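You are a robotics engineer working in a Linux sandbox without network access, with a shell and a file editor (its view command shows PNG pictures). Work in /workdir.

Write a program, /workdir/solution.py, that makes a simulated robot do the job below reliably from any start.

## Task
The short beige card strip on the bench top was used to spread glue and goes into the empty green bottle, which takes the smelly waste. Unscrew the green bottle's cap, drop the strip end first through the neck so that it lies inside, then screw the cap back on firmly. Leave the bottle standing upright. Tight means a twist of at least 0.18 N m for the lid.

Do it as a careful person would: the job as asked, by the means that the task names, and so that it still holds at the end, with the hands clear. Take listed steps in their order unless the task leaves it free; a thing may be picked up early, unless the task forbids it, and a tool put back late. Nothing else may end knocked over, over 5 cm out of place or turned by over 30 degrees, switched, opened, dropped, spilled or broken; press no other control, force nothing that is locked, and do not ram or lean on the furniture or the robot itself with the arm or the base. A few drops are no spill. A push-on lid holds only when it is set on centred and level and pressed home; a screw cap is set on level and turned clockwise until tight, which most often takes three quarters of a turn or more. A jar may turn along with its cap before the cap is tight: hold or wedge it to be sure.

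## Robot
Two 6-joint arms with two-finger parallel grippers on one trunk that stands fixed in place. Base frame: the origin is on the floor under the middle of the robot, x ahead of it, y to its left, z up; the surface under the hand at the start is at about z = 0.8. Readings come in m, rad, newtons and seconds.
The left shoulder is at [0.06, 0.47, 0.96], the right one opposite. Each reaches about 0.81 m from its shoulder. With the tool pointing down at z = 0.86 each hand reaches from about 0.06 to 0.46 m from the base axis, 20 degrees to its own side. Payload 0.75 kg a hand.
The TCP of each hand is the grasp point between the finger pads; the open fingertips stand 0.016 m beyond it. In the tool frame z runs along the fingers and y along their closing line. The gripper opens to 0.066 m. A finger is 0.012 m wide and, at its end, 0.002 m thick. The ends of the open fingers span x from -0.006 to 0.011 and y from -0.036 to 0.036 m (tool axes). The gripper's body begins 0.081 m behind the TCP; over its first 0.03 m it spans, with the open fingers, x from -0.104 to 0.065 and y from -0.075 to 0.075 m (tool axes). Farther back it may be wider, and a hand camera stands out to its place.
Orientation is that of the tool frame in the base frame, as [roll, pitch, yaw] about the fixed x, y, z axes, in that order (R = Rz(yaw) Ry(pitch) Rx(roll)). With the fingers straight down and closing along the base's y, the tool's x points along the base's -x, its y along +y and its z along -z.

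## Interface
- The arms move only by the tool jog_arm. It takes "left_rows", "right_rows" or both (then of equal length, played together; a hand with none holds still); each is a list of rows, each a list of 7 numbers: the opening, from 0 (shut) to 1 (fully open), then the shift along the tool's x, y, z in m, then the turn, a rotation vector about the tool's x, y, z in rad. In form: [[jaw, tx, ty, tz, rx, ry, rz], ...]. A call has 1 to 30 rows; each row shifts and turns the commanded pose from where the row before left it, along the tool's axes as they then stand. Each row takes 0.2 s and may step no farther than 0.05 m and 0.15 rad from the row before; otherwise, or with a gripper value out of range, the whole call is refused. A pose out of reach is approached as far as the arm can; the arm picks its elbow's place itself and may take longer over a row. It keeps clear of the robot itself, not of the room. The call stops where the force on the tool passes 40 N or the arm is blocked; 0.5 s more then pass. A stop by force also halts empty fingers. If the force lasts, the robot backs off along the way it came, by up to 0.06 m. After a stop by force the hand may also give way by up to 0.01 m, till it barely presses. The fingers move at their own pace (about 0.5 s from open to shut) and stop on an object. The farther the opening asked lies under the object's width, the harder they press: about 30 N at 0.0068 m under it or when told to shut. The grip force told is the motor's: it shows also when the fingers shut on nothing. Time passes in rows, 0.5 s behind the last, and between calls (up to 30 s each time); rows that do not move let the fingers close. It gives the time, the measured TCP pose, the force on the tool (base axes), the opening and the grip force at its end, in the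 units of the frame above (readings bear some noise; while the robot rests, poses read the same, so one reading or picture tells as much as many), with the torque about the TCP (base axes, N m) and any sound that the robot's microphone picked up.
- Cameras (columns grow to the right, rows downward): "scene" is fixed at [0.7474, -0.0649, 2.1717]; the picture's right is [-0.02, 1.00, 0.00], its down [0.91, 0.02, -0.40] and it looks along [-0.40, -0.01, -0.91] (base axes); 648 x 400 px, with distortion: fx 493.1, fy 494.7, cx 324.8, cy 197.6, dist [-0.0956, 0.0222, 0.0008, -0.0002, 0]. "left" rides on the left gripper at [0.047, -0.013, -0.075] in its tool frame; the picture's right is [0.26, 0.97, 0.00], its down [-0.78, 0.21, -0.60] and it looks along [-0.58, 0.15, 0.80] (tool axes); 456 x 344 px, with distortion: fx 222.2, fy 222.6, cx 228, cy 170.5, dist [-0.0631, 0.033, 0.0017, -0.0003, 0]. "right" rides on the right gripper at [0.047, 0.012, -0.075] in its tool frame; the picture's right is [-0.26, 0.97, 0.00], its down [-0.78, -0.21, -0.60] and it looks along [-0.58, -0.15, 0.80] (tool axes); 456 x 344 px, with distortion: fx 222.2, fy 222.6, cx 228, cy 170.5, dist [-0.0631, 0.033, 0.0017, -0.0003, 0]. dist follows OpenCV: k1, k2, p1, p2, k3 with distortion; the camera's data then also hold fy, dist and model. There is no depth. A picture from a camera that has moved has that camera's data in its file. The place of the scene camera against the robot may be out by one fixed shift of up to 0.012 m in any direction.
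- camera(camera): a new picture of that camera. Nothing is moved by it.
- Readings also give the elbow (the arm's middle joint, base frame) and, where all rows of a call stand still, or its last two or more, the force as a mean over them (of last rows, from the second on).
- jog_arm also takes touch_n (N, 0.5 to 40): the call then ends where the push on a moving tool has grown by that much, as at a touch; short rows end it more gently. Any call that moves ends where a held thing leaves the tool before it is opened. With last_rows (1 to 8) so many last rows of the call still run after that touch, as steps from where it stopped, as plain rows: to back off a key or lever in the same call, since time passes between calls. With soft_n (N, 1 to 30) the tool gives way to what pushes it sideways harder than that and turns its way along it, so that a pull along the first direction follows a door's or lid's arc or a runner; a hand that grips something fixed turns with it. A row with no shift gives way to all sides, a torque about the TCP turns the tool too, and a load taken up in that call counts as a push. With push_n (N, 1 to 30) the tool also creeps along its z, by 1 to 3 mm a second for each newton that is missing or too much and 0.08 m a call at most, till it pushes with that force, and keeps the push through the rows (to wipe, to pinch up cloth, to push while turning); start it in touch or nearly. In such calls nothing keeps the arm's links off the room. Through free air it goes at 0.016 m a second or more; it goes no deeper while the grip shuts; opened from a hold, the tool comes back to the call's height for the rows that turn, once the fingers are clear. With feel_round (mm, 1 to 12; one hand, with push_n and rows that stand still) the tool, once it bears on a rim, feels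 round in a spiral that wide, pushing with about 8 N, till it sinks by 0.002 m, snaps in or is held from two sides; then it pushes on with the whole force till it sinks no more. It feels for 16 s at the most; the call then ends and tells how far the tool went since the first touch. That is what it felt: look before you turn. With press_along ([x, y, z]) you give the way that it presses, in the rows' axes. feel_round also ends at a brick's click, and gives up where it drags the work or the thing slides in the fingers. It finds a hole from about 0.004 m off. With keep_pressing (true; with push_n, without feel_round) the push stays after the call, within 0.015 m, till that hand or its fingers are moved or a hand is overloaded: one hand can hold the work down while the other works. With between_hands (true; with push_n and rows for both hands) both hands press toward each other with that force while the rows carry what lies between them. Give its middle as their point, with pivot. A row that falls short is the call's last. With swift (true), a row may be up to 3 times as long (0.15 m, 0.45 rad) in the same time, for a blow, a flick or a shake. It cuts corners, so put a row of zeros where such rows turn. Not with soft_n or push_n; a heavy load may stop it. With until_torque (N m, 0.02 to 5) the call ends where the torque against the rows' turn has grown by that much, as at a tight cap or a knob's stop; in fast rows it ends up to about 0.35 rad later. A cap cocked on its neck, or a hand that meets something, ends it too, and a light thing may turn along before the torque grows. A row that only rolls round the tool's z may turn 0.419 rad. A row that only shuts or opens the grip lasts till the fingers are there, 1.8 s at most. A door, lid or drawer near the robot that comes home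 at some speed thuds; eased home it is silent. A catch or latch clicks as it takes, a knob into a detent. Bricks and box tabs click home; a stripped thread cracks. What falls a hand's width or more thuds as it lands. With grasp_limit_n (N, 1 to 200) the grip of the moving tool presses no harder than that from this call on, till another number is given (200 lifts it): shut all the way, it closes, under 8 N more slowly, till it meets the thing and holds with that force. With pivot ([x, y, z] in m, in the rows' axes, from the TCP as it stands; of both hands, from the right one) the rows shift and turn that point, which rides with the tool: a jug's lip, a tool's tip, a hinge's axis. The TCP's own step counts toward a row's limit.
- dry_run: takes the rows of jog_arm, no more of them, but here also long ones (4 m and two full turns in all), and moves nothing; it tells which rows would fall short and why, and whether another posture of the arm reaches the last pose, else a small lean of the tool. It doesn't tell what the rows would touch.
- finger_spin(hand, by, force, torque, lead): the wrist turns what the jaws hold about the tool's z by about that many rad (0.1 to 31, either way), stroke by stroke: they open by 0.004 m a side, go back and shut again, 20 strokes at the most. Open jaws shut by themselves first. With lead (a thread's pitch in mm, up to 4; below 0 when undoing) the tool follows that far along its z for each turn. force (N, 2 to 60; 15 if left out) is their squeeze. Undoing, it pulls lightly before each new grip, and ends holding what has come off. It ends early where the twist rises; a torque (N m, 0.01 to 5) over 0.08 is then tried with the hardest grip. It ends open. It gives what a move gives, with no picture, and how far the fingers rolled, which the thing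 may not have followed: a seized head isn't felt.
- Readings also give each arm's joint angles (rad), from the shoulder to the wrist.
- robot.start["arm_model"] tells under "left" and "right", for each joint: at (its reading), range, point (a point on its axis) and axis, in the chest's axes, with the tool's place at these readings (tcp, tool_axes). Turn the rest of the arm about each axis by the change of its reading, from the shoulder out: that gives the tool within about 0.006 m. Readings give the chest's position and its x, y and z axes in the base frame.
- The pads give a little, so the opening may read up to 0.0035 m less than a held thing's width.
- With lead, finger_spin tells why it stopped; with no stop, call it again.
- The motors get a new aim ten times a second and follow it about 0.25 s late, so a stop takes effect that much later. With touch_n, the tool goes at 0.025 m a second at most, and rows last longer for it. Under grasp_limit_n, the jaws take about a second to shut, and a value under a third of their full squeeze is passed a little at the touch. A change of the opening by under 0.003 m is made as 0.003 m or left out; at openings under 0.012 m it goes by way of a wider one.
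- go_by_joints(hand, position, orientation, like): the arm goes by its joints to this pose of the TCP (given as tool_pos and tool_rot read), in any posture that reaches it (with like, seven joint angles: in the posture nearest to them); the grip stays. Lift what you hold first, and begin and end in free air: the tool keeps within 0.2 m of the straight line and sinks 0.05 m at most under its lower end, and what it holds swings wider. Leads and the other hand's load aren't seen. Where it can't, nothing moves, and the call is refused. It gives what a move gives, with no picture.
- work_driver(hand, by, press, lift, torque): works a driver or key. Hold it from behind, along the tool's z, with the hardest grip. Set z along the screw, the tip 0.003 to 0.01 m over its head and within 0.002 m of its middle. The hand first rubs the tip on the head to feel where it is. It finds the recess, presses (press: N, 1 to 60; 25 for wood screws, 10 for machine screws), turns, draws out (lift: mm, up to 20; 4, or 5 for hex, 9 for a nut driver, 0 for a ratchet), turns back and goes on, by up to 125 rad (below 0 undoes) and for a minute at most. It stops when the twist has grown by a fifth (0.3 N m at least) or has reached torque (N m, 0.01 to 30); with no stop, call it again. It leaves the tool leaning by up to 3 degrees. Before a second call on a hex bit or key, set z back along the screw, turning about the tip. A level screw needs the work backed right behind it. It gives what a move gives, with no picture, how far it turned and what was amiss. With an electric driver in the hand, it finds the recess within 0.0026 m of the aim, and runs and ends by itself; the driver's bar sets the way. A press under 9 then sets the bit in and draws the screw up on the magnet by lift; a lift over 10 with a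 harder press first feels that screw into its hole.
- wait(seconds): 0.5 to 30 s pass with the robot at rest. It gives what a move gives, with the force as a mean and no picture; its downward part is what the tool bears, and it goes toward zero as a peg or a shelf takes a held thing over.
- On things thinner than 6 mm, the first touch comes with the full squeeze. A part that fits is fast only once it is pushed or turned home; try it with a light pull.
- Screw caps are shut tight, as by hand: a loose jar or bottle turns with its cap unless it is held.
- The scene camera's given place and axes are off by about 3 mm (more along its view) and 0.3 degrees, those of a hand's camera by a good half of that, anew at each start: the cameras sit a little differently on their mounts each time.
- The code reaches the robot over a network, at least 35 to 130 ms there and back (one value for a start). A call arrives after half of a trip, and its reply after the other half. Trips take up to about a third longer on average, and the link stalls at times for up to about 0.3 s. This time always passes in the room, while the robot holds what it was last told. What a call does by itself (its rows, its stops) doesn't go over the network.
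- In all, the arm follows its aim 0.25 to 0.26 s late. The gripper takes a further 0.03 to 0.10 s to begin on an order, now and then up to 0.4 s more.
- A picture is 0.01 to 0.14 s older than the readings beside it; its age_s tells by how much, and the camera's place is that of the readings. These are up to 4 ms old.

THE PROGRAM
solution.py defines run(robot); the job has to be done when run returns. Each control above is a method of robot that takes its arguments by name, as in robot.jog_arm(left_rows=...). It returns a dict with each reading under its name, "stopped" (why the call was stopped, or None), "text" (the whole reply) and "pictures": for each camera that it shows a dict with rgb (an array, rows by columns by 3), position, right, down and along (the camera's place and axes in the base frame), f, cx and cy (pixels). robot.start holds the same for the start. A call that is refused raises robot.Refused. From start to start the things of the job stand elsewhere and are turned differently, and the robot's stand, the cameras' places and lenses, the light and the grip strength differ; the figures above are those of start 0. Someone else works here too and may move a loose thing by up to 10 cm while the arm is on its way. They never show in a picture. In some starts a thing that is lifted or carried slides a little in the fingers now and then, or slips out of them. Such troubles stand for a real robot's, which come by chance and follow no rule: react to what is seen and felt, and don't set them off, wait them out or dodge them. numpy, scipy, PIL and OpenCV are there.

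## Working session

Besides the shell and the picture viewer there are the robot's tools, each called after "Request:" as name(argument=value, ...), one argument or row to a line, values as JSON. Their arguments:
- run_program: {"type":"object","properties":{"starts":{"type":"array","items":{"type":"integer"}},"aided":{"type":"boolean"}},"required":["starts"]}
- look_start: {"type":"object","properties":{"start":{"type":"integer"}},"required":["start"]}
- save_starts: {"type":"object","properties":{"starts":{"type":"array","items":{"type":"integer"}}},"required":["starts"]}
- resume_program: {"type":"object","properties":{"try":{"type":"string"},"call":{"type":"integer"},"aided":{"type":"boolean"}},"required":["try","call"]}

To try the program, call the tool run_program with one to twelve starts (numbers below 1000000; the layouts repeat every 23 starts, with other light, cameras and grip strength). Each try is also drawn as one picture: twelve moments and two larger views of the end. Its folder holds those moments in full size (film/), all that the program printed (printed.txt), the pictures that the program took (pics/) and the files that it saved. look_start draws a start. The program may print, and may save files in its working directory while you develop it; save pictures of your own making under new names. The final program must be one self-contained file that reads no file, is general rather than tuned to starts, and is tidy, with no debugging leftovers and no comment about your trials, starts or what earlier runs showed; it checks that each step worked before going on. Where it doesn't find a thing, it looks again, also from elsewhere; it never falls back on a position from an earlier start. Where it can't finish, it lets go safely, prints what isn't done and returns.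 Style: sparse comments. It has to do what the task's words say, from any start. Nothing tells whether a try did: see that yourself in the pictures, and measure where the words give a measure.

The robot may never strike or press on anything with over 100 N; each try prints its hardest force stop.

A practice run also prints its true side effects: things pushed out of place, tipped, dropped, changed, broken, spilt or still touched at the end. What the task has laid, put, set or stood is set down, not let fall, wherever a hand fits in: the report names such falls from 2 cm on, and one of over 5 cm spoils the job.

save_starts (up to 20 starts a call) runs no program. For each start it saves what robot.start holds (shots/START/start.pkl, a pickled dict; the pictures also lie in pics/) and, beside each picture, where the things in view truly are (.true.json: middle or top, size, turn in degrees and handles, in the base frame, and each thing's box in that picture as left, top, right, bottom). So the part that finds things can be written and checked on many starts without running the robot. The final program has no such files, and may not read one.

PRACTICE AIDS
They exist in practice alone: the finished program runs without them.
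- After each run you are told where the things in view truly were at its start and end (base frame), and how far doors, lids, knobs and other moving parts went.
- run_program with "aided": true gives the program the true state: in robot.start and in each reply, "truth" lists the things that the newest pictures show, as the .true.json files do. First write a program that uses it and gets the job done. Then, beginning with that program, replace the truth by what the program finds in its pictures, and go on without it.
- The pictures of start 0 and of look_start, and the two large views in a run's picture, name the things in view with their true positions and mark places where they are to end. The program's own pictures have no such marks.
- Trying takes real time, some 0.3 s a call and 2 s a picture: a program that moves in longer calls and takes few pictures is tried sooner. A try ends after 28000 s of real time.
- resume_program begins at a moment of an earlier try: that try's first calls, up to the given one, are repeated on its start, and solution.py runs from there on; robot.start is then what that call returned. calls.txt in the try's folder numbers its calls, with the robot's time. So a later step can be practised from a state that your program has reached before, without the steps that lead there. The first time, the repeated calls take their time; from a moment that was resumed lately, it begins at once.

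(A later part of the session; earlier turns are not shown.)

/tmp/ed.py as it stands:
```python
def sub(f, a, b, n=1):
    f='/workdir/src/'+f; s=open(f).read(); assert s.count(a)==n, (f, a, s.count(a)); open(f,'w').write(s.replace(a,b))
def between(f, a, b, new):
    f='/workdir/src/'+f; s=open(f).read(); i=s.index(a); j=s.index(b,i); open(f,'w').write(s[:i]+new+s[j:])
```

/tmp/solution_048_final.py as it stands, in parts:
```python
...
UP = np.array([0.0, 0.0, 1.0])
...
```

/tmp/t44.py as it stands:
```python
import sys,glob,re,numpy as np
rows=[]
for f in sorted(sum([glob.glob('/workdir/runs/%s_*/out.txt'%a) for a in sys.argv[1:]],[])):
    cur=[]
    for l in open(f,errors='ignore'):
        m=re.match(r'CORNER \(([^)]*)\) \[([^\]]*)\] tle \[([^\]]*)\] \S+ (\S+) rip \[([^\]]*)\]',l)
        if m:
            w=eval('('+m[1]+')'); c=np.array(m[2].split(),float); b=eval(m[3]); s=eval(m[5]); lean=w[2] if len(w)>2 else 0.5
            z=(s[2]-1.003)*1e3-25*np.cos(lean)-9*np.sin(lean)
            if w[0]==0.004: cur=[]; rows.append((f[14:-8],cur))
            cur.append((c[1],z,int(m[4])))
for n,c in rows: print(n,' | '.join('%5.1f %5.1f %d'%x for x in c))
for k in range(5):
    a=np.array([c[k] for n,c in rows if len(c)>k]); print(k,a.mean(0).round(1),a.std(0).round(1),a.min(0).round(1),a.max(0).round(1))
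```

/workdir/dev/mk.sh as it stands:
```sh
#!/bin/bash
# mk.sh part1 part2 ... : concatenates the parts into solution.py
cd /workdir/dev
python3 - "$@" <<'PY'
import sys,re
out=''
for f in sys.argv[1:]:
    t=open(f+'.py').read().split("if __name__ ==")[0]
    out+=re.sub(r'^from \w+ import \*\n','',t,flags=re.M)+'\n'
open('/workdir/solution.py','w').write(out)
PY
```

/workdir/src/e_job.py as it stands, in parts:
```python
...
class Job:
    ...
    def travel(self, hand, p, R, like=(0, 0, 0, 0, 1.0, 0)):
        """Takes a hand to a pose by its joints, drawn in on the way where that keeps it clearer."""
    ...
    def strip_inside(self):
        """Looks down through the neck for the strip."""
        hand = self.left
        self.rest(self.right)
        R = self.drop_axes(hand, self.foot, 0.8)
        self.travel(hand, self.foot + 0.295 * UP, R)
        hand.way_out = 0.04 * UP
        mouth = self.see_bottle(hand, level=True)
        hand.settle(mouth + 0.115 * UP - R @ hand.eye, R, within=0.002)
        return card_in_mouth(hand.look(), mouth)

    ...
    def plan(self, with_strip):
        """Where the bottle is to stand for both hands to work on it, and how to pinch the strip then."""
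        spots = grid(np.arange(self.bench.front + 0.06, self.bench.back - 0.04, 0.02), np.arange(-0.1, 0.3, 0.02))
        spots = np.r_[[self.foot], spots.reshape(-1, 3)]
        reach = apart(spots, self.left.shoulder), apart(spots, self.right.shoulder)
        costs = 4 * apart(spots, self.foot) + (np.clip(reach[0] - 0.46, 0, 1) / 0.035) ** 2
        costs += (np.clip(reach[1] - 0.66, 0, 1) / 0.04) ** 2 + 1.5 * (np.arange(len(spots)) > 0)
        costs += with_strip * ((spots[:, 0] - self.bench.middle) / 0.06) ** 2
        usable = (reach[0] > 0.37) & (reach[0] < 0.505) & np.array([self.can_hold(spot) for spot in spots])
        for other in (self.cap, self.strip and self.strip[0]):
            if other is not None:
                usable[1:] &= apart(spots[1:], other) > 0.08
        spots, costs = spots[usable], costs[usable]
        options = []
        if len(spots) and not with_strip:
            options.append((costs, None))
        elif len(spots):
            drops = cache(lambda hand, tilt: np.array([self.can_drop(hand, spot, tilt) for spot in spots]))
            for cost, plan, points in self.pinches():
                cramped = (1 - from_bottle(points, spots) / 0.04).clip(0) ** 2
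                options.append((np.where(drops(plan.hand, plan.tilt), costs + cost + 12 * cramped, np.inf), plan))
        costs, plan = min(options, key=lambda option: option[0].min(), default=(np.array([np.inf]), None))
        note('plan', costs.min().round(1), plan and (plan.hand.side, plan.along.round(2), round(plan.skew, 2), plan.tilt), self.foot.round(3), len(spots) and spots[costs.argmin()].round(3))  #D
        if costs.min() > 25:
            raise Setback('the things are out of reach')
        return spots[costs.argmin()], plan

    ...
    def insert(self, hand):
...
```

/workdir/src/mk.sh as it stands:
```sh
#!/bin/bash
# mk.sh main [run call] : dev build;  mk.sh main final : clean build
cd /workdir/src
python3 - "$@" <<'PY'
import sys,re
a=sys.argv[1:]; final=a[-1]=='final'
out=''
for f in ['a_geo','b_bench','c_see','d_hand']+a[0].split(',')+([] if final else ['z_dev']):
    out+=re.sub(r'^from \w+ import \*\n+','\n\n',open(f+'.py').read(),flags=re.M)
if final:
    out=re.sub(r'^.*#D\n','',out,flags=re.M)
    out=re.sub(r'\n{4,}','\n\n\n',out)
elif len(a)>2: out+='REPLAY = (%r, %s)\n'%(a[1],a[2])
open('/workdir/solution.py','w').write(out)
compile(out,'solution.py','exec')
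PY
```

Request:
run_program(
  starts=[150,151,152,153,154,155,156,157,158,164,167,169],
  aided=true,
)

```text
start 150: the program ran to its end; ended at 468 s after 237 calls; force stops 0; side effects: none; picture: runs/062_start150/film.png
truly, at the start (base frame, m): thinner bottle middle [0.416, 0.278, 0.901], turned -65.0 degrees; card strip middle [0.345, -0.037, 0.801], turned 88.0 degrees; lid middle [0.416, 0.278, 0.998], turned -65.0 degrees; lasting margin middle [0.571, -0.348, 0.9], its own corners [[0.64, -0.32, 0.887], [0.522, -0.319, 0.914], [0.522, -0.372, 0.914], [0.64, -0.387, 0.887]], 44% lying open; bench stove knob middle [0.55, 0.358, 0.858], turned to 0.0 degrees (shut 0.0, open 150.0)
truly, at the end (base frame, m): thinner bottle middle [0.415, 0.277, 0.901], turned -65.0 degrees; lid middle [0.415, 0.277, 0.999], turned -59.0 degrees; lasting margin middle [0.571, -0.348, 0.9], its own corners [[0.64, -0.32, 0.887], [0.522, -0.319, 0.914], [0.522, -0.372, 0.914], [0.64, -0.387, 0.887]], 44% lying open; bench stove knob middle [0.55, 0.358, 0.858], turned to 0.0 degrees (shut 0.0, open 150.0)
truly, parts that move: bench stove knob turns from 0 (shut) to 150 (open) degrees: 0 at the start, 0 to 0 on the way, 0 at the end; pincer handle turns from 0 (shut) to 42 (open) degrees: 10 at the start, 10 to 10 on the way, 10 at the end
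SOUND heard: thud
 TURNED 247.0 [-0.08  0.22  0.35] [ 0.03 -0.19 -0.27] tle [0.353, 0.133, 0.902] -66 1 rip [0.353, 0.133, 0.812] 3 166 lid [0.352, 0.131, 0.999] -61 1
 Done: the strip is in the bottle and the cap is on tight.

start 151: the program ran to its end; ended at 424 s after 210 calls; force stops 0; side effects: none; picture: runs/062_start151/film.png
truly, at the start (base frame, m): thinner bottle middle [0.464, 0.296, 0.901], turned 153.0 degrees; card strip middle [0.472, -0.073, 0.801], turned -43.0 degrees; lid middle [0.464, 0.296, 0.998], turned 153.0 degrees; lasting margin middle [0.571, -0.298, 0.9], its own corners [[0.64, -0.27, 0.887], [0.522, -0.269, 0.914], [0.522, -0.322, 0.914], [0.64, -0.337, 0.887]], 44% lying open; bench stove knob middle [0.55, 0.408, 0.858], turned to 0.0 degrees (shut 0.0, open 150.0)
truly, at the end (base frame, m): thinner bottle middle [0.463, 0.295, 0.901], turned 154.0 degrees; lid middle [0.463, 0.295, 0.999], turned 157.0 degrees; bench stove knob middle [0.55, 0.408, 0.858], turned to 0.0 degrees (shut 0.0, open 150.0); lasting margin middle [0.571, -0.298, 0.9], its own corners [[0.64, -0.27, 0.887], [0.522, -0.269, 0.914], [0.522, -0.322, 0.914], [0.64, -0.337, 0.887]], 44% lying open
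truly, parts that move: bench stove knob turns from 0 (shut) to 150 (open) degrees: 0 at the start, 0 to 0 on the way, 0 at the end; pincer handle turns from 0 (shut) to 42 (open) degrees: 10 at the start, 10 to 10 on the way, 10 at the end
SOUND heard: thud
 TURNED 239.0 [-0.31 -0.12  0.36] [-0.23 -0.07 -0.37] tle [0.358, 0.129, 0.902] 156 0 rip [0.358, 0.129, 0.812] 37 165 lid [0.358, 0.13, 0.999] 158 0
 Done: the strip is in the bottle and the cap is on tight.

start 152: the program ran to its end; ended at 461 s after 233 calls; force stops 0; side effects: none; picture: runs/062_start152/film.png
truly, at the start (base frame, m): thinner bottle middle [0.464, 0.057, 0.901], turned 140.0 degrees; card strip middle [0.453, -0.122, 0.801], turned -49.0 degrees; lasting margin middle [0.571, -0.348, 0.9], its own corners [[0.64, -0.32, 0.887], [0.522, -0.319, 0.914], [0.522, -0.372, 0.914], [0.64, -0.387, 0.887]], 44% lying open; bench stove knob middle [0.55, 0.358, 0.858], turned to 0.0 degrees (shut 0.0, open 150.0)
truly, at the end (base frame, m): thinner bottle middle [0.468, 0.055, 0.901], turned 127.0 degrees; lasting margin middle [0.571, -0.348, 0.9], its own corners [[0.64, -0.32, 0.887], [0.522, -0.319, 0.914], [0.522, -0.372, 0.914], [0.64, -0.387, 0.887]], 44% lying open; bench stove knob middle [0.55, 0.358, 0.858], turned to 0.0 degrees (shut 0.0, open 150.0)
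truly, parts that move: bench stove knob turns from 0 (shut) to 150 (open) degrees: 0 at the start, 0 to 0 on the way, 0 at the end; pincer handle turns from 0 (shut) to 42 (open) degrees: 10 at the start, 10 to 10 on the way, 10 at the end
Setback in unscrew: the bottle slid in the fingers
 Setback in drop_strip: the strip slipped out of the fingers
 SOUND heard: thud
 TURNED 240.0 [-0.21 -0.46  0.37] [-0.18 -0.06 -0.27] tle [0.358, 0.125, 0.903] 141 2 rip [0.357, 0.123, 0.813] -40 166 lid [0.358, 0.128, 1.0] 151 2
 Setback in put_back: the bottle slid in the fingers
 Done: the strip is in the bottle and the cap is on tight.

start 153: the program ran to its end; ended at 400 s after 202 calls; force stops 0; side effects: none; picture: runs/062_start153/film.png
truly, at the start (base frame, m): thinner bottle middle [0.348, 0.21, 0.901], turned 55.0 degrees; card strip middle [0.461, -0.115, 0.801], turned -105.0 degrees; lid middle [0.348, 0.21, 0.998], turned 55.0 degrees; lasting margin middle [0.571, -0.348, 0.9], its own corners [[0.64, -0.32, 0.887], [0.522, -0.319, 0.914], [0.522, -0.372, 0.914], [0.64, -0.387, 0.887]], 44% lying open; bench stove knob middle [0.55, 0.358, 0.858], turned to 0.0 degrees (shut 0.0, open 150.0)
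truly, at the end (base frame, m): thinner bottle middle [0.346, 0.216, 0.901], turned 54.0 degrees; lid middle [0.346, 0.216, 0.998], turned 56.0 degrees; lasting margin middle [0.571, -0.348, 0.9], its own corners [[0.64, -0.32, 0.887], [0.522, -0.319, 0.914], [0.522, -0.372, 0.914], [0.64, -0.387, 0.887]], 44% lying open; bench stove knob middle [0.55, 0.358, 0.858], turned to 0.0 degrees (shut 0.0, open 150.0); lasting margin middle [0.571, -0.202, 0.901], its own corners [[0.64, -0.163, 0.887], [0.522, -0.178, 0.915], [0.522, -0.231, 0.916], [0.64, -0.23, 0.887]], 49% lying open
truly, parts that move: bench stove knob turns from 0 (shut) to 150 (open) degrees: 0 at the start, 0 to 0 on the way, 0 at the end; pincer handle turns from 0 (shut) to 42 (open) degrees: 10 at the start, 10 to 10 on the way, 10 at the end
SOUND heard: thud
 TURNED 240.0 [0.44 0.44 0.5 ] [-0.24 -0.01 -0.36] tle [0.378, 0.12, 0.902] 49 1 rip [0.379, 0.121, 0.812] 116 15 lid [0.376, 0.119, 0.999] 50 1
 Done: the strip is in the bottle and the cap is on tight.

start 154: the program ran to its end; ended at 448 s after 230 calls; force stops 0; side effects: none; picture: runs/062_start154/film.png
truly, at the start (base frame, m): thinner bottle middle [0.441, 0.25, 0.901], turned -148.0 degrees; card strip middle [0.366, -0.08, 0.801], turned -92.0 degrees; lid middle [0.441, 0.25, 0.998], turned -148.0 degrees; lasting margin middle [0.571, -0.348, 0.9], its own corners [[0.64, -0.32, 0.887], [0.522, -0.319, 0.914], [0.522, -0.372, 0.914], [0.64, -0.387, 0.887]], 44% lying open; bench stove knob middle [0.55, 0.358, 0.858], turned to 0.0 degrees (shut 0.0, open 150.0)
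truly, at the end (base frame, m): thinner bottle middle [0.439, 0.248, 0.901], turned -149.0 degrees; lid middle [0.439, 0.248, 0.999], turned -139.0 degrees; lasting margin middle [0.571, -0.348, 0.9], its own corners [[0.64, -0.32, 0.887], [0.522, -0.319, 0.914], [0.522, -0.372, 0.914], [0.64, -0.387, 0.887]], 44% lying open; bench stove knob middle [0.55, 0.358, 0.858], turned to 0.0 degrees (shut 0.0, open 150.0)
truly, parts that move: bench stove knob turns from 0 (shut) to 150 (open) degrees: 0 at the start, 0 to 0 on the way, 0 at the end; pincer handle turns from 0 (shut) to 42 (open) degrees: 10 at the start, 10 to 10 on the way, 10 at the end
Setback in drop_strip: the strip is not where it was
 TURNED 242.0 [0.33 0.25 0.4 ] [ 0.3  -0.29 -0.25] tle [0.355, 0.118, 0.902] -147 0 rip [0.355, 0.118, 0.813] 86 15 lid [0.355, 0.118, 0.999] -137 0
 Done: the strip is in the bottle and the cap is on tight.

start 155: the program ran to its end; ended at 538 s after 266 calls; force stops 0; side effects: none; picture: runs/062_start155/film.png
truly, at the start (base frame, m): thinner bottle middle [0.402, 0.26, 0.901], turned -12.0 degrees; card strip middle [0.436, 0.084, 0.801], turned 111.0 degrees; lid middle [0.402, 0.26, 0.998], turned -12.0 degrees; lasting margin middle [0.571, -0.348, 0.9], its own corners [[0.64, -0.32, 0.887], [0.522, -0.319, 0.914], [0.522, -0.372, 0.914], [0.64, -0.387, 0.887]], 44% lying open; bench stove knob middle [0.55, 0.358, 0.858], turned to 0.0 degrees (shut 0.0, open 150.0)
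truly, at the end (base frame, m): thinner bottle middle [0.4, 0.261, 0.901], turned -12.0 degrees; lid middle [0.4, 0.261, 0.999], turned -3.0 degrees; lasting margin middle [0.571, -0.348, 0.9], its own corners [[0.64, -0.32, 0.887], [0.522, -0.319, 0.914], [0.522, -0.372, 0.914], [0.64, -0.387, 0.887]], 44% lying open; bench stove knob middle [0.55, 0.358, 0.858], turned to 0.0 degrees (shut 0.0, open 150.0)
truly, parts that move: bench stove knob turns from 0 (shut) to 150 (open) degrees: 0 at the start, 0 to 0 on the way, 0 at the end; pincer handle turns from 0 (shut) to 42 (open) degrees: 10 at the start, 10 to 10 on the way, 10 at the end
Setback in drop_strip: the strip lay askew in the fingers and was drawn nearer
 SOUND heard: thud
 Setback in drop_strip: the bottle is not where it was
 TURNED 244.0 [0.22 0.16 0.32] [ 0.22 -0.26 -0.23] tle [0.36, 0.122, 0.902] -15 1 lid [0.36, 0.121, 0.999] -6 1
 Done: the strip is in the bottle and the cap is on tight.

start 156: the program ran to its end; ended at 476 s after 227 calls; force stops 0; side effects: none; picture: runs/062_start156/film.png
truly, at the start (base frame, m): thinner bottle middle [0.39, 0.116, 0.901], turned -130.0 degrees; card strip middle [0.492, -0.026, 0.801], turned -97.0 degrees; lid middle [0.39, 0.116, 0.998], turned -130.0 degrees; lasting margin middle [0.571, -0.348, 0.9], its own corners [[0.64, -0.32, 0.887], [0.522, -0.319, 0.914], [0.522, -0.372, 0.914], [0.64, -0.387, 0.887]], 44% lying open
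truly, at the end (base frame, m): thinner bottle middle [0.392, 0.118, 0.901], turned -128.0 degrees; lid middle [0.392, 0.118, 0.998], turned -130.0 degrees; lasting margin middle [0.571, -0.348, 0.9], its own corners [[0.64, -0.32, 0.887], [0.522, -0.319, 0.914], [0.522, -0.372, 0.914], [0.64, -0.387, 0.887]], 44% lying open; bench stove knob middle [0.55, 0.358, 0.858], turned to 0.0 degrees (shut 0.0, open 150.0); lasting margin middle [0.571, -0.202, 0.901], its own corners [[0.64, -0.163, 0.887], [0.522, -0.178, 0.915], [0.522, -0.231, 0.916], [0.64, -0.23, 0.887]], 49% lying open
truly, parts that move: bench stove knob turns from 0 (shut) to 150 (open) degrees: 0 at the start, 0 to 0 on the way, 0 at the end; pincer handle turns from 0 (shut) to 42 (open) degrees: 10 at the start, 10 to 10 on the way, 10 at the end
Setback in drop_strip: the strip lay askew in the fingers and was drawn nearer
 Setback in drop_strip: the strip is not where it was
 SOUND heard: thud
 Setback in drop_strip: the strip is not seen in the bottle
 TURNED 242.0 [0.41 0.25 0.37] [ 0.29 -0.19 -0.25] tle [0.392, 0.118, 0.901] -128 0 lid [0.392, 0.118, 0.998] -130 0
 Done: the strip is in the bottle and the cap is on tight.

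start 157: the program ran to its end; ended at 377 s after 196 calls; force stops 0; side effects: none; picture: runs/062_start157/film.png
truly, at the start (base frame, m): thinner bottle middle [0.421, 0.093, 0.901], turned -141.0 degrees; card strip middle [0.378, -0.14, 0.801], turned 89.0 degrees; lasting margin middle [0.571, -0.348, 0.9], its own corners [[0.64, -0.32, 0.887], [0.522, -0.319, 0.914], [0.522, -0.372, 0.914], [0.64, -0.387, 0.887]], 44% lying open; bench stove knob middle [0.55, 0.358, 0.858], turned to 0.0 degrees (shut 0.0, open 150.0); lid middle [0.421, 0.093, 0.998], turned -141.0 degrees
truly, at the end (base frame, m): thinner bottle middle [0.426, 0.089, 0.901], turned -142.0 degrees; lasting margin middle [0.571, -0.348, 0.9], its own corners [[0.64, -0.32, 0.887], [0.522, -0.319, 0.914], [0.522, -0.372, 0.914], [0.64, -0.387, 0.887]], 44% lying open; bench stove knob middle [0.55, 0.358, 0.858], turned to 0.0 degrees (shut 0.0, open 150.0); lid middle [0.426, 0.089, 0.999], turned -133.0 degrees; lasting margin middle [0.571, -0.202, 0.901], its own corners [[0.64, -0.163, 0.887], [0.522, -0.178, 0.915], [0.522, -0.231, 0.916], [0.64, -0.23, 0.887]], 49% lying open
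truly, parts that move: bench stove knob turns from 0 (shut) to 150 (open) degrees: 0 at the start, 0 to 0 on the way, 0 at the end; pincer handle turns from 0 (shut) to 42 (open) degrees: 10 at the start, 10 to 10 on the way, 10 at the end
SOUND heard: thud
 TURNED 242.0 [0.27 0.3  0.36] [-0.02 -0.09 -0.24] tle [0.38, 0.125, 0.902] -138 0 rip [0.379, 0.125, 0.811] -155 12 lid [0.38, 0.126, 0.999] -129 0
 Done: the strip is in the bottle and the cap is on tight.

start 158: the program ran to its end; ended at 465 s after 223 calls; force stops 0; side effects: none; picture: runs/062_start158/film.png
truly, at the start (base frame, m): thinner bottle middle [0.471, 0.146, 0.901], turned -148.0 degrees; card strip middle [0.502, -0.016, 0.801], turned -27.0 degrees; lid middle [0.471, 0.146, 0.998], turned -148.0 degrees; lasting margin middle [0.571, -0.348, 0.9], its own corners [[0.64, -0.32, 0.887], [0.522, -0.319, 0.914], [0.522, -0.372, 0.914], [0.64, -0.387, 0.887]], 44% lying open; bench stove knob middle [0.55, 0.358, 0.858], turned to 0.0 degrees (shut 0.0, open 150.0)
truly, at the end (base frame, m): thinner bottle middle [0.466, 0.149, 0.901], turned -148.0 degrees; lid middle [0.466, 0.149, 0.999], turned -137.0 degrees; lasting margin middle [0.571, -0.348, 0.9], its own corners [[0.64, -0.32, 0.887], [0.522, -0.319, 0.914], [0.522, -0.372, 0.914], [0.64, -0.387, 0.887]], 44% lying open; bench stove knob middle [0.55, 0.358, 0.858], turned to 0.0 degrees (shut 0.0, open 150.0)
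truly, parts that move: bench stove knob turns from 0 (shut) to 150 (open) degrees: 0 at the start, 0 to 0 on the way, 0 at the end; pincer handle turns from 0 (shut) to 42 (open) degrees: 10 at the start, 10 to 10 on the way, 10 at the end
SOUND heard: thud
 Setback in drop_strip: the bottle is not where it was
 TURNED 272.0 [0.34 0.37 0.38] [ 0.25 -0.31 -0.24] tle [0.367, 0.141, 0.902] -141 1 lid [0.369, 0.143, 0.999] -131 1
 Done: the strip is in the bottle and the cap is on tight.

start 164: the program ran to its end; ended at 488 s after 230 calls; force stops 0; side effects: none; picture: runs/062_start164/film.png
truly, at the start (base frame, m): thinner bottle middle [0.312, 0.097, 0.901], turned -169.0 degrees; card strip middle [0.301, 0.003, 0.801], turned -118.0 degrees; lid middle [0.312, 0.097, 0.998], turned -169.0 degrees; lasting margin middle [0.571, -0.348, 0.9], its own corners [[0.64, -0.32, 0.887], [0.522, -0.319, 0.914], [0.522, -0.372, 0.914], [0.64, -0.387, 0.887]], 44% lying open; bench stove knob middle [0.55, 0.358, 0.858], turned to 0.0 degrees (shut 0.0, open 150.0)
truly, at the end (base frame, m): thinner bottle middle [0.317, 0.1, 0.901], turned -172.0 degrees; lid middle [0.317, 0.1, 0.999], turned -154.0 degrees; lasting margin middle [0.571, -0.348, 0.9], its own corners [[0.64, -0.32, 0.887], [0.522, -0.319, 0.914], [0.522, -0.372, 0.914], [0.64, -0.387, 0.887]], 44% lying open; bench stove knob middle [0.55, 0.358, 0.858], turned to 0.0 degrees (shut 0.0, open 150.0)
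truly, parts that move: bench stove knob turns from 0 (shut) to 150 (open) degrees: 0 at the start, 0 to 0 on the way, 0 at the end; pincer handle turns from 0 (shut) to 42 (open) degrees: 10 at the start, 10 to 10 on the way, 10 at the end
Setback in drop_strip: the bottle slid in the fingers
 SOUND heard: thud
 Setback in drop_strip: the bottle is not where it was
 TURNED 241.0 [ 0.02 -0.1   0.38] [-0.05 -0.08 -0.27] tle [0.364, 0.133, 0.902] -173 0 lid [0.364, 0.132, 0.999] -156 0
 Done: the strip is in the bottle and the cap is on tight.

start 167: the program ran to its end; ended at 445 s after 218 calls; force stops 0; side effects: none; picture: runs/062_start167/film.png
truly, at the start (base frame, m): thinner bottle middle [0.302, 0.038, 0.901], turned 172.0 degrees; card strip middle [0.447, -0.084, 0.801], turned -80.0 degrees; lasting margin middle [0.521, -0.348, 0.9], its own corners [[0.59, -0.32, 0.887], [0.472, -0.319, 0.914], [0.472, -0.372, 0.914], [0.59, -0.387, 0.887]], 44% lying open; bench stove knob middle [0.5, 0.358, 0.858], turned to 0.0 degrees (shut 0.0, open 150.0); lasting margin middle [0.521, -0.202, 0.901], its own corners [[0.59, -0.163, 0.887], [0.472, -0.178, 0.915], [0.472, -0.231, 0.916], [0.59, -0.23, 0.887]], 49% lying open; shoe on its last middle [0.59, -0.349, 0.853], turned 180.0 degrees; pincer handle middle [0.58, -0.485, 0.809], turned to 10.0 degrees (shut 0.0, open 42.0)
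truly, at the end (base frame, m): thinner bottle middle [0.3, 0.037, 0.901], turned 172.0 degrees; lasting margin middle [0.521, -0.348, 0.9], its own corners [[0.59, -0.32, 0.887], [0.472, -0.319, 0.914], [0.472, -0.372, 0.914], [0.59, -0.387, 0.887]], 44% lying open; bench stove knob middle [0.5, 0.358, 0.858], turned to 0.0 degrees (shut 0.0, open 150.0); lasting margin middle [0.521, -0.202, 0.901], its own corners [[0.59, -0.163, 0.887], [0.472, -0.178, 0.915], [0.472, -0.231, 0.916], [0.59, -0.23, 0.887]], 49% lying open; shoe on its last middle [0.59, -0.349, 0.853], turned 180.0 degrees; lid middle [0.3, 0.037, 0.999], turned 177.0 degrees; pincer handle middle [0.58, -0.485, 0.809], turned to 10.0 degrees (shut 0.0, open 42.0); pincers middle [0.578, -0.506, 0.809], turned 9.0 degrees
truly, parts that move: bench stove knob turns from 0 (shut) to 150 (open) degrees: 0 at the start, 0 to 0 on the way, 0 at the end; pincer handle turns from 0 (shut) to 42 (open) degrees: 10 at the start, 10 to 10 on the way, 10 at the end
Setback in drop_strip: the strip lay askew in the fingers and was drawn nearer
 SOUND heard: thud
 TURNED 242.0 [0.26 0.24 0.32] [ 0.08 -0.18 -0.24] tle [0.328, 0.121, 0.903] 173 1 rip [0.329, 0.121, 0.812] 7 169 lid [0.327, 0.121, 1.0] 177 1
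 Done: the strip is in the bottle and the cap is on tight.

start 169: the program ran to its end; ended at 612 s after 307 calls; force stops 0; side effects: none; picture: runs/062_start169/film.png
truly, at the start (base frame, m): thinner bottle middle [0.353, 0.153, 0.901], turned 138.0 degrees; card strip middle [0.47, 0.105, 0.801], turned 108.0 degrees; lid middle [0.353, 0.153, 0.998], turned 138.0 degrees; lasting margin middle [0.571, -0.348, 0.9], its own corners [[0.64, -0.32, 0.887], [0.522, -0.319, 0.914], [0.522, -0.372, 0.914], [0.64, -0.387, 0.887]], 44% lying open; bench stove knob middle [0.55, 0.358, 0.858], turned to 0.0 degrees (shut 0.0, open 150.0)
truly, at the end (base frame, m): thinner bottle middle [0.355, 0.156, 0.901], turned 128.0 degrees; lid middle [0.355, 0.156, 0.999], turned 137.0 degrees; lasting margin middle [0.571, -0.348, 0.9], its own corners [[0.64, -0.32, 0.887], [0.522, -0.319, 0.914], [0.522, -0.372, 0.914], [0.64, -0.387, 0.887]], 44% lying open; bench stove knob middle [0.55, 0.358, 0.858], turned to 0.0 degrees (shut 0.0, open 150.0); lasting margin middle [0.571, -0.202, 0.901], its own corners [[0.64, -0.163, 0.887], [0.522, -0.178, 0.915], [0.522, -0.231, 0.916], [0.64, -0.23, 0.887]], 49% lying open
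truly, parts that move: bench stove knob turns from 0 (shut) to 150 (open) degrees: 0 at the start, 0 to 0 on the way, 0 at the end; pincer handle turns from 0 (shut) to 42 (open) degrees: 10 at the start, 10 to 10 on the way, 10 at the end
Setback in unscrew: the bottle slid in the fingers
 Setback in drop_strip: the strip is not where it was
 Setback in drop_strip: the strip lay askew in the fingers and was drawn nearer
 SOUND heard: thud
 Setback in drop_strip: the strip is not seen in the bottle
 TURNED 240.0 [-0.09 -0.22  0.36] [-0.28  0.07 -0.27] tle [0.304, 0.066, 0.903] 130 0 lid [0.303, 0.066, 1.0] 138 0
 Done: the strip is in the bottle and the cap is on tight.
```

```bash
cd /workdir && for s in 155 156 158 164 169; do echo "== $s"; awk '/^CORNER \(0.009/{f=1} /===== screw_on/{f=0} f' runs/062_start$s/out.txt | grep -v "room\| err \|grip\|level innov\|scene\|^strip" | cut -c1-170 | head -24; done; python3 /tmp/t43.py 062
```

```text
== 155
CORNER (0.009, -0.019, 0, 0.3, np.float64(-0.003)) [  8.5 -18.3   3. ] tle [0.357, 0.121, 0.902] -14 0 rip [0.356, 0.118, 1.009] 54 107 lid [0.369, 0.342, 0.808] 172 0
  #137 pic right tle [0.358, 0.121, 0.902] -14 0 rip [0.356, 0.117, 1.009] 54 107 lid [0.369, 0.342, 0.808] 172 0
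held strip [ 0.   0.6 -0.6] [ 1.1  0.7 -0. ] 1.0 0.99 14
TIP moved [-0.  -0.1 -0.1]
SOUND heard: thud
  #145 pic left tle [0.357, 0.121, 0.901] -14 0 rip [0.377, 0.118, 0.83] 97 82 lid [0.369, 0.342, 0.808] 172 0
bottle [0.3659 0.1041 0.8   ] 0.92 [0.3649 0.1185 0.7995] [0.3648 0.1183 1.0025] [ 0.1 -0.   0. ] [0.44 0.45] 120
Setback in drop_strip: the bottle is not where it was
===== drop_strip 2
  #153 pic left tle [0.357, 0.121, 0.901] -14 0 rip [0.377, 0.118, 0.83] 97 82 lid [0.369, 0.342, 0.808] 172 0
  #155 pic left tle [0.357, 0.121, 0.901] -14 0 rip [0.377, 0.118, 0.83] 97 82 lid [0.369, 0.342, 0.808] 172 0
  #157 pic left tle [0.357, 0.121, 0.901] -14 0 rip [0.377, 0.118, 0.83] 97 82 lid [0.369, 0.342, 0.808] 172 0
  #160 pic right tle [0.357, 0.121, 0.901] -14 0 lid [0.369, 0.342, 0.808] 172 0
  #162 pic right tle [0.357, 0.121, 0.901] -14 0 lid [0.369, 0.342, 0.808] 172 0
  #164 pic right tle [0.357, 0.121, 0.901] -14 0 lid [0.369, 0.342, 0.808] 172 0
  #168 pic left tle [0.357, 0.121, 0.901] -14 0 lid [0.369, 0.342, 0.808] 172 0
bottle [0.3628 0.1043 0.8   ] 0.93 [0.3663 0.1184 0.7993] [0.3656 0.1177 1.0023] [ 0.2 -0.2 -0. ] [0.33 0.63] 126
  #170 pic left tle [0.357, 0.121, 0.901] -14 0 rip [0.377, 0.118, 0.83] 97 82 lid [0.369, 0.342, 0.808] 172 0
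inside 70 [-0.57 -0.46 -0.61]
== 156
CORNER (0.009, -0.019, 0, 0.3, np.float64(-0.003)) [  9.  -17.7   2.6] tle [0.391, 0.118, 0.901] -130 0 rip [0.388, 0.115, 1.009] -135 107 lid [0.355, 0.343, 0.808] 54 0
  #128 pic right tle [0.391, 0.118, 0.901] -130 0 rip [0.388, 0.115, 1.009] -135 107 lid [0.355, 0.343, 0.808] 54 0
held strip [ 1.9  1.7 -5.8] [ 0.1  0.4 -0. ] 0.94 0.93 9
TIP moved [ 0.4 -0.5 -0.1]
SOUND heard: thud
  #136 pic left tle [0.391, 0.118, 0.901] -130 0 rip [0.412, 0.108, 0.829] -19 90 lid [0.355, 0.343, 0.808] 54 0
bottle [0.3883 0.0968 0.8   ] 0.93 [0.3856 0.1119 0.8002] [0.3854 0.1116 1.0032] [ 0.1 -0.  -0. ] [0.53 0.53] 120
  #138 pic left tle [0.391, 0.118, 0.901] -130 0 rip [0.412, 0.108, 0.829] -19 90 lid [0.355, 0.343, 0.808] 54 0
inside 0 [-0.46 -0.33 -0.49]
Setback in drop_strip: the strip is not seen in the bottle
===== drop_strip 3
  #146 pic left tle [0.391, 0.118, 0.901] -130 0 rip [0.412, 0.108, 0.829] -19 90 lid [0.355, 0.343, 0.808] 54 0
  #148 pic left tle [0.391, 0.118, 0.901] -130 0 rip [0.412, 0.108, 0.829] -19 90 lid [0.355, 0.343, 0.808] 54 0
  #150 pic left tle [0.391, 0.118, 0.901] -130 0 rip [0.412, 0.108, 0.829] -19 90 lid [0.355, 0.343, 0.808] 54 0
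  #153 pic right tle [0.391, 0.118, 0.901] -130 0 lid [0.355, 0.343, 0.808] 54 0
  #155 pic right tle [0.391, 0.118, 0.901] -130 0 lid [0.355, 0.343, 0.808] 54 0
  #157 pic right tle [0.391, 0.118, 0.901] -130 0 lid [0.355, 0.343, 0.808] 54 0
  #161 pic left tle [0.391, 0.118, 0.901] -130 0 rip [0.412, 0.108, 0.829] -19 90 lid [0.355, 0.343, 0.808] 54 0
bottle [0.3814 0.1235 0.8   ] 1.0 [0.386  0.1131 0.802 ] [0.385 0.112 1.005] [ 0.3 -0.3  0. ] [0.89 0.89] 194
  #163 pic left tle [0.391, 0.118, 0.901] -130 0 rip [0.412, 0.108, 0.829] -19 90 lid [0.355, 0.343, 0.808] 54 0
inside 0 [-0.45 -0.34 -0.49]
The strip is out of sight, but it was let go in the neck and heard to land.
== 158
CORNER (0.009, -0.019, 0, 0.3, np.float64(-0.003)) [  9.7 -17.3   2.6] tle [0.363, 0.14, 0.902] -140 0 rip [0.362, 0.136, 1.009] 53 107 lid [0.369, 0.342, 0.808] 45 0
  #106 pic right tle [0.363, 0.14, 0.902] -140 0 rip [0.362, 0.136, 1.009] 53 107 lid [0.369, 0.342, 0.808] 45 0
held strip [ 2.  -0.4 -2.9] [ 1.2  3.  -0. ] 0.91 0.91 5
TIP moved [ 1.8  0.8 -0.3]
SOUND heard: thud
  #114 pic left tle [0.363, 0.141, 0.901] -140 0 rip [0.364, 0.141, 0.811] 140 166 lid [0.369, 0.342, 0.808] 45 0
bottle [0.3641 0.1541 0.8   ] 0.98 [0.3657 0.1389 0.7978] [0.3661 0.1384 1.0008] [ 0.1  0.1 -0. ] [0.16 0.48] 120
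Setback in drop_strip: the bottle is not where it was
===== drop_strip 1
  #122 pic left tle [0.363, 0.141, 0.901] -140 0 rip [0.364, 0.141, 0.811] 140 166 lid [0.369, 0.342, 0.808] 45 0
  #124 pic left tle [0.363, 0.141, 0.901] -140 0 rip [0.364, 0.141, 0.811] 140 166 lid [0.369, 0.342, 0.808] 45 0
  #126 pic left tle [0.363, 0.141, 0.901] -140 0 rip [0.364, 0.141, 0.811] 140 166 lid [0.369, 0.342, 0.808] 45 0
  #129 pic right tle [0.363, 0.141, 0.901] -140 0 lid [0.369, 0.342, 0.808] 45 0
  #131 pic right tle [0.363, 0.141, 0.901] -140 0 lid [0.369, 0.342, 0.808] 45 0
  #133 pic right tle [0.363, 0.141, 0.901] -140 0 lid [0.369, 0.342, 0.808] 45 0
  #137 pic left tle [0.363, 0.141, 0.901] -140 0 rip [0.364, 0.141, 0.811] 140 166 lid [0.369, 0.342, 0.808] 45 0
bottle [0.3657 0.1242 0.8   ] 0.93 [0.3668 0.138  0.7982] [0.3666 0.1378 1.0012] [ 0.1 -0.1  0. ] [0.56 0.56] 128
  #139 pic left tle [0.363, 0.141, 0.901] -140 0 rip [0.364, 0.141, 0.811] 140 166 lid [0.369, 0.342, 0.808] 45 0
inside 479 [-0.13 -0.01 -0.11]
== 164
CORNER (0.009, -0.019, 0, 0.3, np.float64(-0.003)) [ 10.2 -17.2   3.1] tle [0.362, 0.132, 0.902] -173 0 rip [0.359, 0.129, 1.011] -128 107 lid [0.362, 0.344, 0.808] 25 0
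  #117 pic right tle [0.362, 0.132, 0.902] -173 0 rip [0.359, 0.129, 1.01] -129 107 lid [0.362, 0.344, 0.808] 25 0
held strip [ 1.5  2.7 -3. ] [1.7 2.8 0. ] 0.96 0.96 7
TIP moved [ 0.2 -0.2  0.5]
SOUND heard: thud
  #125 pic left tle [0.362, 0.132, 0.901] -173 0 rip [0.362, 0.132, 0.811] -149 166 lid [0.362, 0.344, 0.808] 25 0
bottle [0.3634 0.1418 0.8   ] 1.0 [0.3659 0.1276 0.7998] [0.3663 0.1274 1.0028] [ 0.   0.1 -0. ] [0.18 0.42] 120
Setback in drop_strip: the bottle is not where it was
===== drop_strip 2
  #133 pic left tle [0.362, 0.132, 0.901] -173 0 rip [0.362, 0.132, 0.811] -149 166 lid [0.362, 0.344, 0.808] 25 0
  #135 pic left tle [0.362, 0.132, 0.901] -173 0 rip [0.362, 0.132, 0.811] -149 166 lid [0.362, 0.344, 0.808] 25 0
  #137 pic left tle [0.362, 0.132, 0.901] -173 0 rip [0.362, 0.132, 0.811] -149 166 lid [0.362, 0.344, 0.808] 25 0
  #140 pic right tle [0.362, 0.132, 0.901] -173 0 lid [0.362, 0.344, 0.808] 25 0
  #142 pic right tle [0.362, 0.132, 0.901] -173 0 lid [0.362, 0.344, 0.808] 25 0
  #144 pic right tle [0.362, 0.132, 0.901] -173 0 lid [0.362, 0.344, 0.808] 25 0
  #148 pic left tle [0.362, 0.132, 0.901] -173 0 rip [0.362, 0.132, 0.811] -149 166 lid [0.362, 0.344, 0.808] 25 0
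bottle [0.3635 0.113  0.8   ] 0.91 [0.3655 0.1281 0.7998] [0.3654 0.1274 1.0028] [ 0.2 -0.  -0. ] [0.57 0.56] 128
  #151 pic left tle [0.362, 0.132, 0.901] -173 0 rip [0.362, 0.132, 0.811] -149 166 lid [0.362, 0.344, 0.808] 25 0
inside 474 [-0.2  -0.09 -0.23]
== 169
CORNER (0.009, -0.019, 0, 0.3, np.float64(0.003)) [ 10.3 -20.4  -4.1] tle [0.303, 0.062, 0.902] 137 0 rip [0.304, 0.06, 1.005] -45 73 lid [0.363, 0.338, 0.808] -27 0
  #193 pic left tle [0.303, 0.062, 0.902] 137 0 rip [0.304, 0.06, 1.005] -45 73 lid [0.363, 0.338, 0.808] -27 0
held strip [ 0.3  1.3 -0.3] [-0.5  3.   0. ] 0.93 0.93 13
TIP moved [ 0.1 -0.1  0. ]
SOUND heard: thud
  #198 pic left tle [0.303, 0.062, 0.901] 137 0 rip [0.299, 0.085, 0.829] 102 90 lid [0.363, 0.338, 0.808] -27 0
bottle [0.2915 0.0761 0.8   ] 1.0 [0.2935 0.0611 0.7992] [0.2918 0.0609 1.0022] [ 0.1 -0.5  0. ] [0.22 0.65] 120
  #200 pic left tle [0.303, 0.062, 0.901] 137 0 rip [0.299, 0.085, 0.829] 102 90 lid [0.363, 0.338, 0.808] -27 0
inside 0 [-0.49 -0.36 -0.5 ]
Setback in drop_strip: the strip is not seen in the bottle
===== drop_strip 3
  #208 pic left tle [0.303, 0.062, 0.901] 137 0 lid [0.363, 0.338, 0.808] -27 0
  #210 pic left tle [0.303, 0.062, 0.901] 137 0 lid [0.363, 0.338, 0.808] -27 0
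  #212 pic left tle [0.303, 0.062, 0.901] 137 0 lid [0.363, 0.338, 0.808] -27 0
  #215 pic right tle [0.303, 0.062, 0.901] 137 0 lid [0.363, 0.338, 0.808] -27 0
  #217 pic right tle [0.303, 0.062, 0.901] 137 0 lid [0.363, 0.338, 0.808] -27 0
  #219 pic right tle [0.303, 0.062, 0.901] 137 0 lid [0.363, 0.338, 0.808] -27 0
  #223 pic left tle [0.303, 0.062, 0.901] 137 0 lid [0.363, 0.338, 0.808] -27 0
bottle [0.2895 0.0738 0.8   ] 1.0 [0.2928 0.0602 0.8008] [0.2919 0.06   1.0038] [ 0.  -0.2  0. ] [0.87 0.87] 202
  #225 pic left tle [0.303, 0.062, 0.901] 137 0 rip [0.299, 0.085, 0.829] 102 90 lid [0.363, 0.338, 0.808] -27 0
inside 0 [-0.45 -0.34 -0.45]
The strip is out of sight, but it was let go in the neck and heard to land.
none /workdir/runs/062_start156
```

View /tmp/m.png

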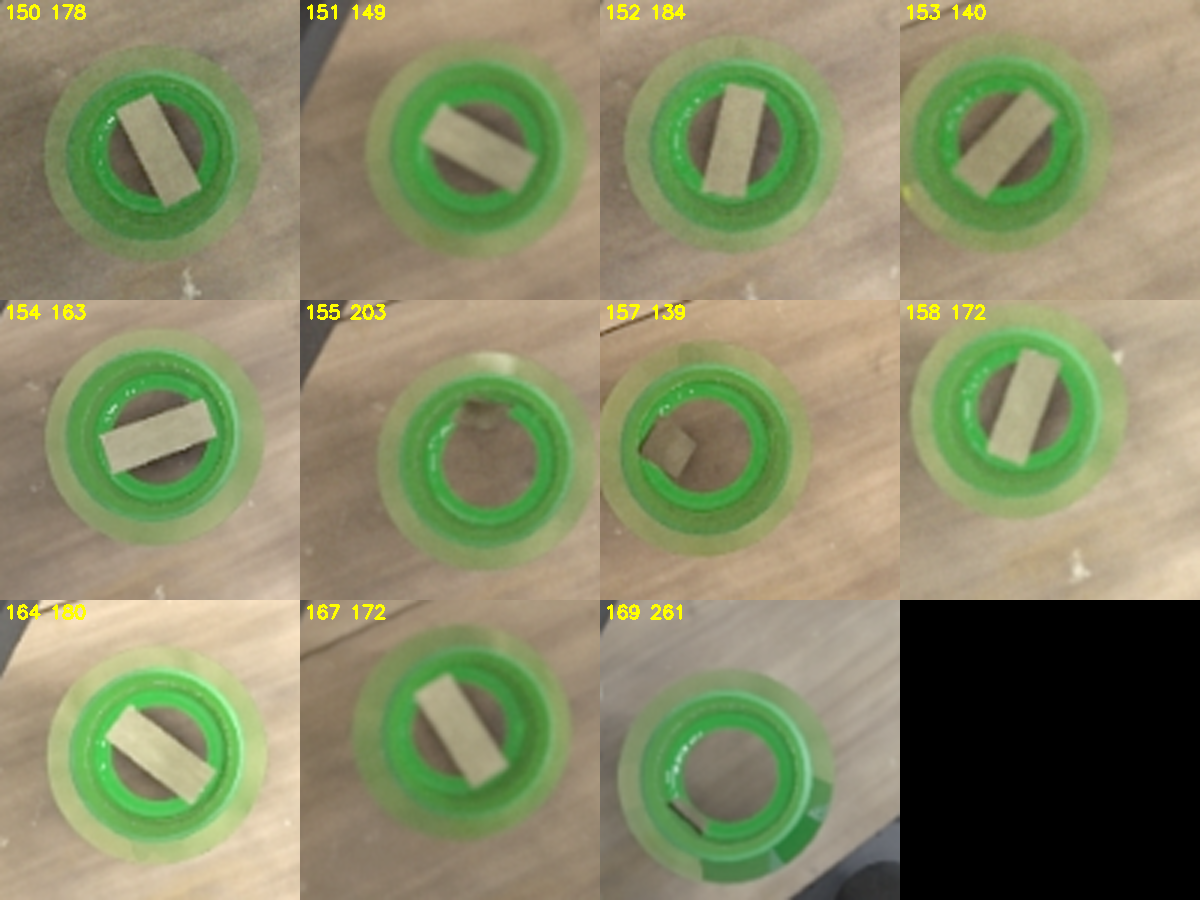

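```bash
cd /workdir/src && cat > /tmp/e64.py <<'E'
import sys; sys.path.insert(0,'/tmp')
from ed import *
sub('e_job.py',"self.travel(hand, self.foot + 0.295 * UP, R)","self.travel(hand, self.foot + 0.27 * UP - 0.03 * R[:, 2], R)")
sub('e_job.py',"(reach[0] > 0.37)","(reach[0] > 0.41)")
E
python3 /tmp/e64.py; ./mk.sh e_job; sed -i 's/if w\[0\]==0.004/if w[0]==0.005/; s/range(5)/range(6)/' /tmp/t44.py; python3 /tmp/t44.py 062; cd ..; grep -h "CORNER (0.006" runs/062*/out.txt | cut -c24-45 | tr '\n' ' '; grep -h "^plan" runs/062_start169/out.txt | sed 's/array([^)]*)//; s/np.float64//' | cut -c1-100; (python3 /tmp/t40.py 0 & python3 /tmp/t40.py 1; wait) 2>&1 | cut -c1-100; grep -h -B1 "^STAND" runs/062_start1{52,64,69}/out.txt | cut -c1-110
```

```text
062_start150   1.4   3.7 0 |  -3.4  -1.3 0 |  -2.3  -0.3 0 |   0.2  -0.4 0
062_start150   0.9   0.7 0 |  -1.1  -1.3 0 |  -5.2  -5.3 0 |  -7.6  -7.4 1 | -13.5 -14.0 1
062_start151   1.2  -0.3 0 |  -3.7  -4.3 0 |  -5.2  -6.3 0 |  -6.1  -7.4 1 | -13.3 -14.0 1
062_start152   2.8   4.7 0 |  -2.5  -0.3 0 |  -6.2  -3.3 1 |  -7.5  -6.4 1 | -13.3 -12.0 2
062_start153   0.2  -4.3 0 |   0.5  -4.3 0 |  -3.6  -7.3 1 |  -7.6 -11.4 1 | -13.8 -17.0 1
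062_start154   2.9   2.7 0 |  -4.7  -4.3 0 |  -6.2  -6.3 1 |  -7.3  -8.4 1 | -12.5 -13.0 1
062_start155   6.8   6.7 0 |  -3.6  -3.3 0 |  -4.4  -4.3 0 |  -9.1  -9.4 1 | -14.1 -14.0 1
062_start156   3.7   2.7 0 |  -4.1  -4.3 0 |  -6.7  -7.3 1 |  -8.8  -9.4 1 | -12.2 -12.0 0
062_start157   0.1  -0.3 0 |  -1.4  -2.3 0 |  -6.4  -7.3 1 |  -6.0  -5.4 0 | -15.4 -15.0 0
062_start158   2.2   1.7 0 |  -1.8  -2.3 0 |  -5.2  -5.3 1 | -11.3 -11.4 1 | -12.4 -13.0 0
062_start164   5.0   4.7 0 |  -4.7  -4.3 0 |  -6.1  -6.3 1 |  -6.5  -5.4 1 | -13.4 -12.0 1
062_start167   6.3   9.7 0 |  -3.9  -0.3 0 |  -8.0  -4.3 1 |  -7.3  -3.4 1 | -12.9  -8.0 1
062_start169   2.3   1.7 0 |  -2.9  -4.3 0 |  -5.3  -6.3 1 |  -7.8  -8.4 1 | -13.4 -15.0 0
0 [2.8 2.7 0. ] [2.1 3.4 0. ] [ 0.1 -4.3  0. ] [6.8 9.7 0. ]
1 [-2.9 -2.8  0. ] [1.5 1.5 0. ] [-4.7 -4.3  0. ] [ 0.5 -0.3  0. ]
2 [-5.4 -5.3  0.7] [1.4 1.9 0.5] [-8.  -7.3  0. ] [-2.3 -0.3  1. ]
3 [-7.1 -7.3  0.8] [2.5 3.  0.4] [-11.3 -11.4   0. ] [ 0.2 -0.4  1. ]
4 [-13.4 -13.2   0.8] [0.8 2.1 0.6] [-15.4 -17.    0. ] [-12.2  -8.    2. ]
 [ 7.2 -3.4  0.1] tle   [ 6.5 -1.1 -0.4] tle   [ 5.2 -3.7 -0.7] tle   [ 5.  -2.5  0. ] tle   [5.9 0.5 1.3] tle [0.  [ 5.  -4.7 -0.6] tle   [ 6.1 -3.6  0.5] tle   [ 6.1 -4.1 -0.2] tle   [ 6.1 -1.4 -1.2] tle   [ 6.2 -1.8  0.1] tle   [ 6.3 -4.7 -0.2] tle   [ 5.1 -3.9  0.1] tle   [ 5.7 -2.9  0.5] tle  plan 9.3 ('left', , (0.45), 0.52) [0.338 0.161 0.8  ] [0.306 0.06  0.8  ]
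plan 7.5 ('left', , (0.15), 0.8) [0.308 0.081 0.8  ] [0.308 0.081 0.8  ]
plan 7.0 ('left', , (0.3), 0.66) [0.319 0.072 0.8  ] [0.319 0.072 0.8  ]
plan 17.5 ('left', , (0.6), 0.66) [0.31  0.082 0.8  ] [0.31  0.082 0.8  ]
plan 8.2 ('left', , (0.15), 0.52) [0.31  0.081 0.8  ] [0.286 0.06  0.8  ]
plan 0.1 None [0.292 0.06  0.8  ] [0.292 0.06  0.8  ]
1 FAIL 0.23 0.52 [0.528 0.001 0.8  ] 119 (np.float64(32.3), ('left', array([ 0.49, -0.87, -0.  ]), n
8 FAIL 0.238 0.528 [0.523 0.036 0.8  ] 94 (np.float64(25.6), ('right', array([-0.06,  1.  ,  0.  ]),
8 FAIL 0.238 0.528 [0.535 0.149 0.8  ] 104 (np.float64(35.4), ('left', array([ 0.24, -0.97, -0.  ]),
10 FAIL 0.194 0.484 [ 0.484 -0.124  0.8  ] -97 (np.float64(25.7), ('right', array([ 0.13,  0.99, -0.
21 FAIL 0.234 0.524 [0.528 0.079 0.8  ] 113 (np.float64(28.6), ('left', array([ 0.4 , -0.92, -0.  ])
[ 1.1    6.1    9.85  14.675 24.475] 176
[ 1.1    6.6   11.81  18.97  25.609] 192
held bottle [ -3.7   2.  -12.5] [ 1.4 -0.2  0. ] 0.83 0.82 12
STAND True [ 0.3 -0.1 -0. ] tle [0.356, 0.12, 0.902] 144 0 rip [0.453, -0.122, 0.801] -49 0 lid [0.357, 0.12, 
--
held bottle [ -3.2  -6.9 -19.3] [-1.3 -1.5 -0.1] 0.78 0.77 5
STAND True [ 0.2  0.1 -0. ] tle [0.468, 0.058, 0.904] 128 2 rip [0.468, 0.056, 0.814] -53 167 lid [0.468, 0.06
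--
held bottle [ 7.2  0.8 -6.7] [-0.9 -7.9 -0.2] 0.72 0.72 6
STAND True [-0.2  0.1 -0. ] tle [0.363, 0.132, 0.902] -173 0 rip [0.301, 0.003, 0.801] -118 0 lid [0.362, 0.34
--
held bottle [-2.  -3.5  2.4] [ 0.3 -0.1  0. ] 0.81 0.81 15
STAND True [-0.7  0.2  0. ] tle [0.316, 0.098, 0.902] -170 1 lid [0.316, 0.096, 0.999] -153 1
--
held bottle [12.8  0.7 -6.6] [  2.2 -15.5   0.3] 0.89 0.89 3
STAND True [-0.4  0.4  0. ] tle [0.327, 0.073, 0.901] 139 0 rip [0.47, 0.105, 0.801] 108 0 lid [0.327, 0.073, 
--
held bottle [-1.6 -2.4  5.1] [1.2 0.  0.1] 0.74 0.72 14
STAND True [-0.5  0.7  0. ] tle [0.303, 0.061, 0.902] 137 1 rip [0.49, 0.061, 0.801] 141 0 lid [0.363, 0.338, 
--
held bottle [-2.9  3.8  5.8] [0.3 0.4 0. ] 0.78 0.77 16
STAND True [-0.4  0.1  0. ] tle [0.354, 0.155, 0.902] 129 1 lid [0.353, 0.154, 0.999] 137 1/tmp/t44.py:14: RuntimeWarning: Mean of empty slice.
  a=np.array([c[k] for n,c in rows if len(c)>k]); print(k,a.mean(0).round(1),a.std(0).round(1),a.min(0).round(1),a.max(0).round(1))
numpy/_core/_methods.py:144: RuntimeWarning: invalid value encountered in scalar divide
  ret = ret.dtype.type(ret / rcount)
numpy/_core/_methods.py:222: RuntimeWarning: Degrees of freedom <= 0 for slice
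  ret = _var(a, axis=axis, dtype=dtype, out=out, ddof=ddof,
numpy/_core/_methods.py:180: RuntimeWarning: invalid value encountered in divide
  arrmean = um.true_divide(arrmean, div, out=arrmean,
numpy/_core/_methods.py:214: RuntimeWarning: invalid value encountered in scalar divide
  ret = ret.dtype.type(ret / rcount)
Traceback (most recent call last):
  File "/tmp/t44.py", line 14, in <module>
    a=np.array([c[k] for n,c in rows if len(c)>k]); print(k,a.mean(0).round(1),a.std(0).round(1),a.min(0).round(1),a.max(0).round(1))
                                                                                                 ~~~~~^^^
ValueError: zero-size array to reduction operation minimum which has no identity
```

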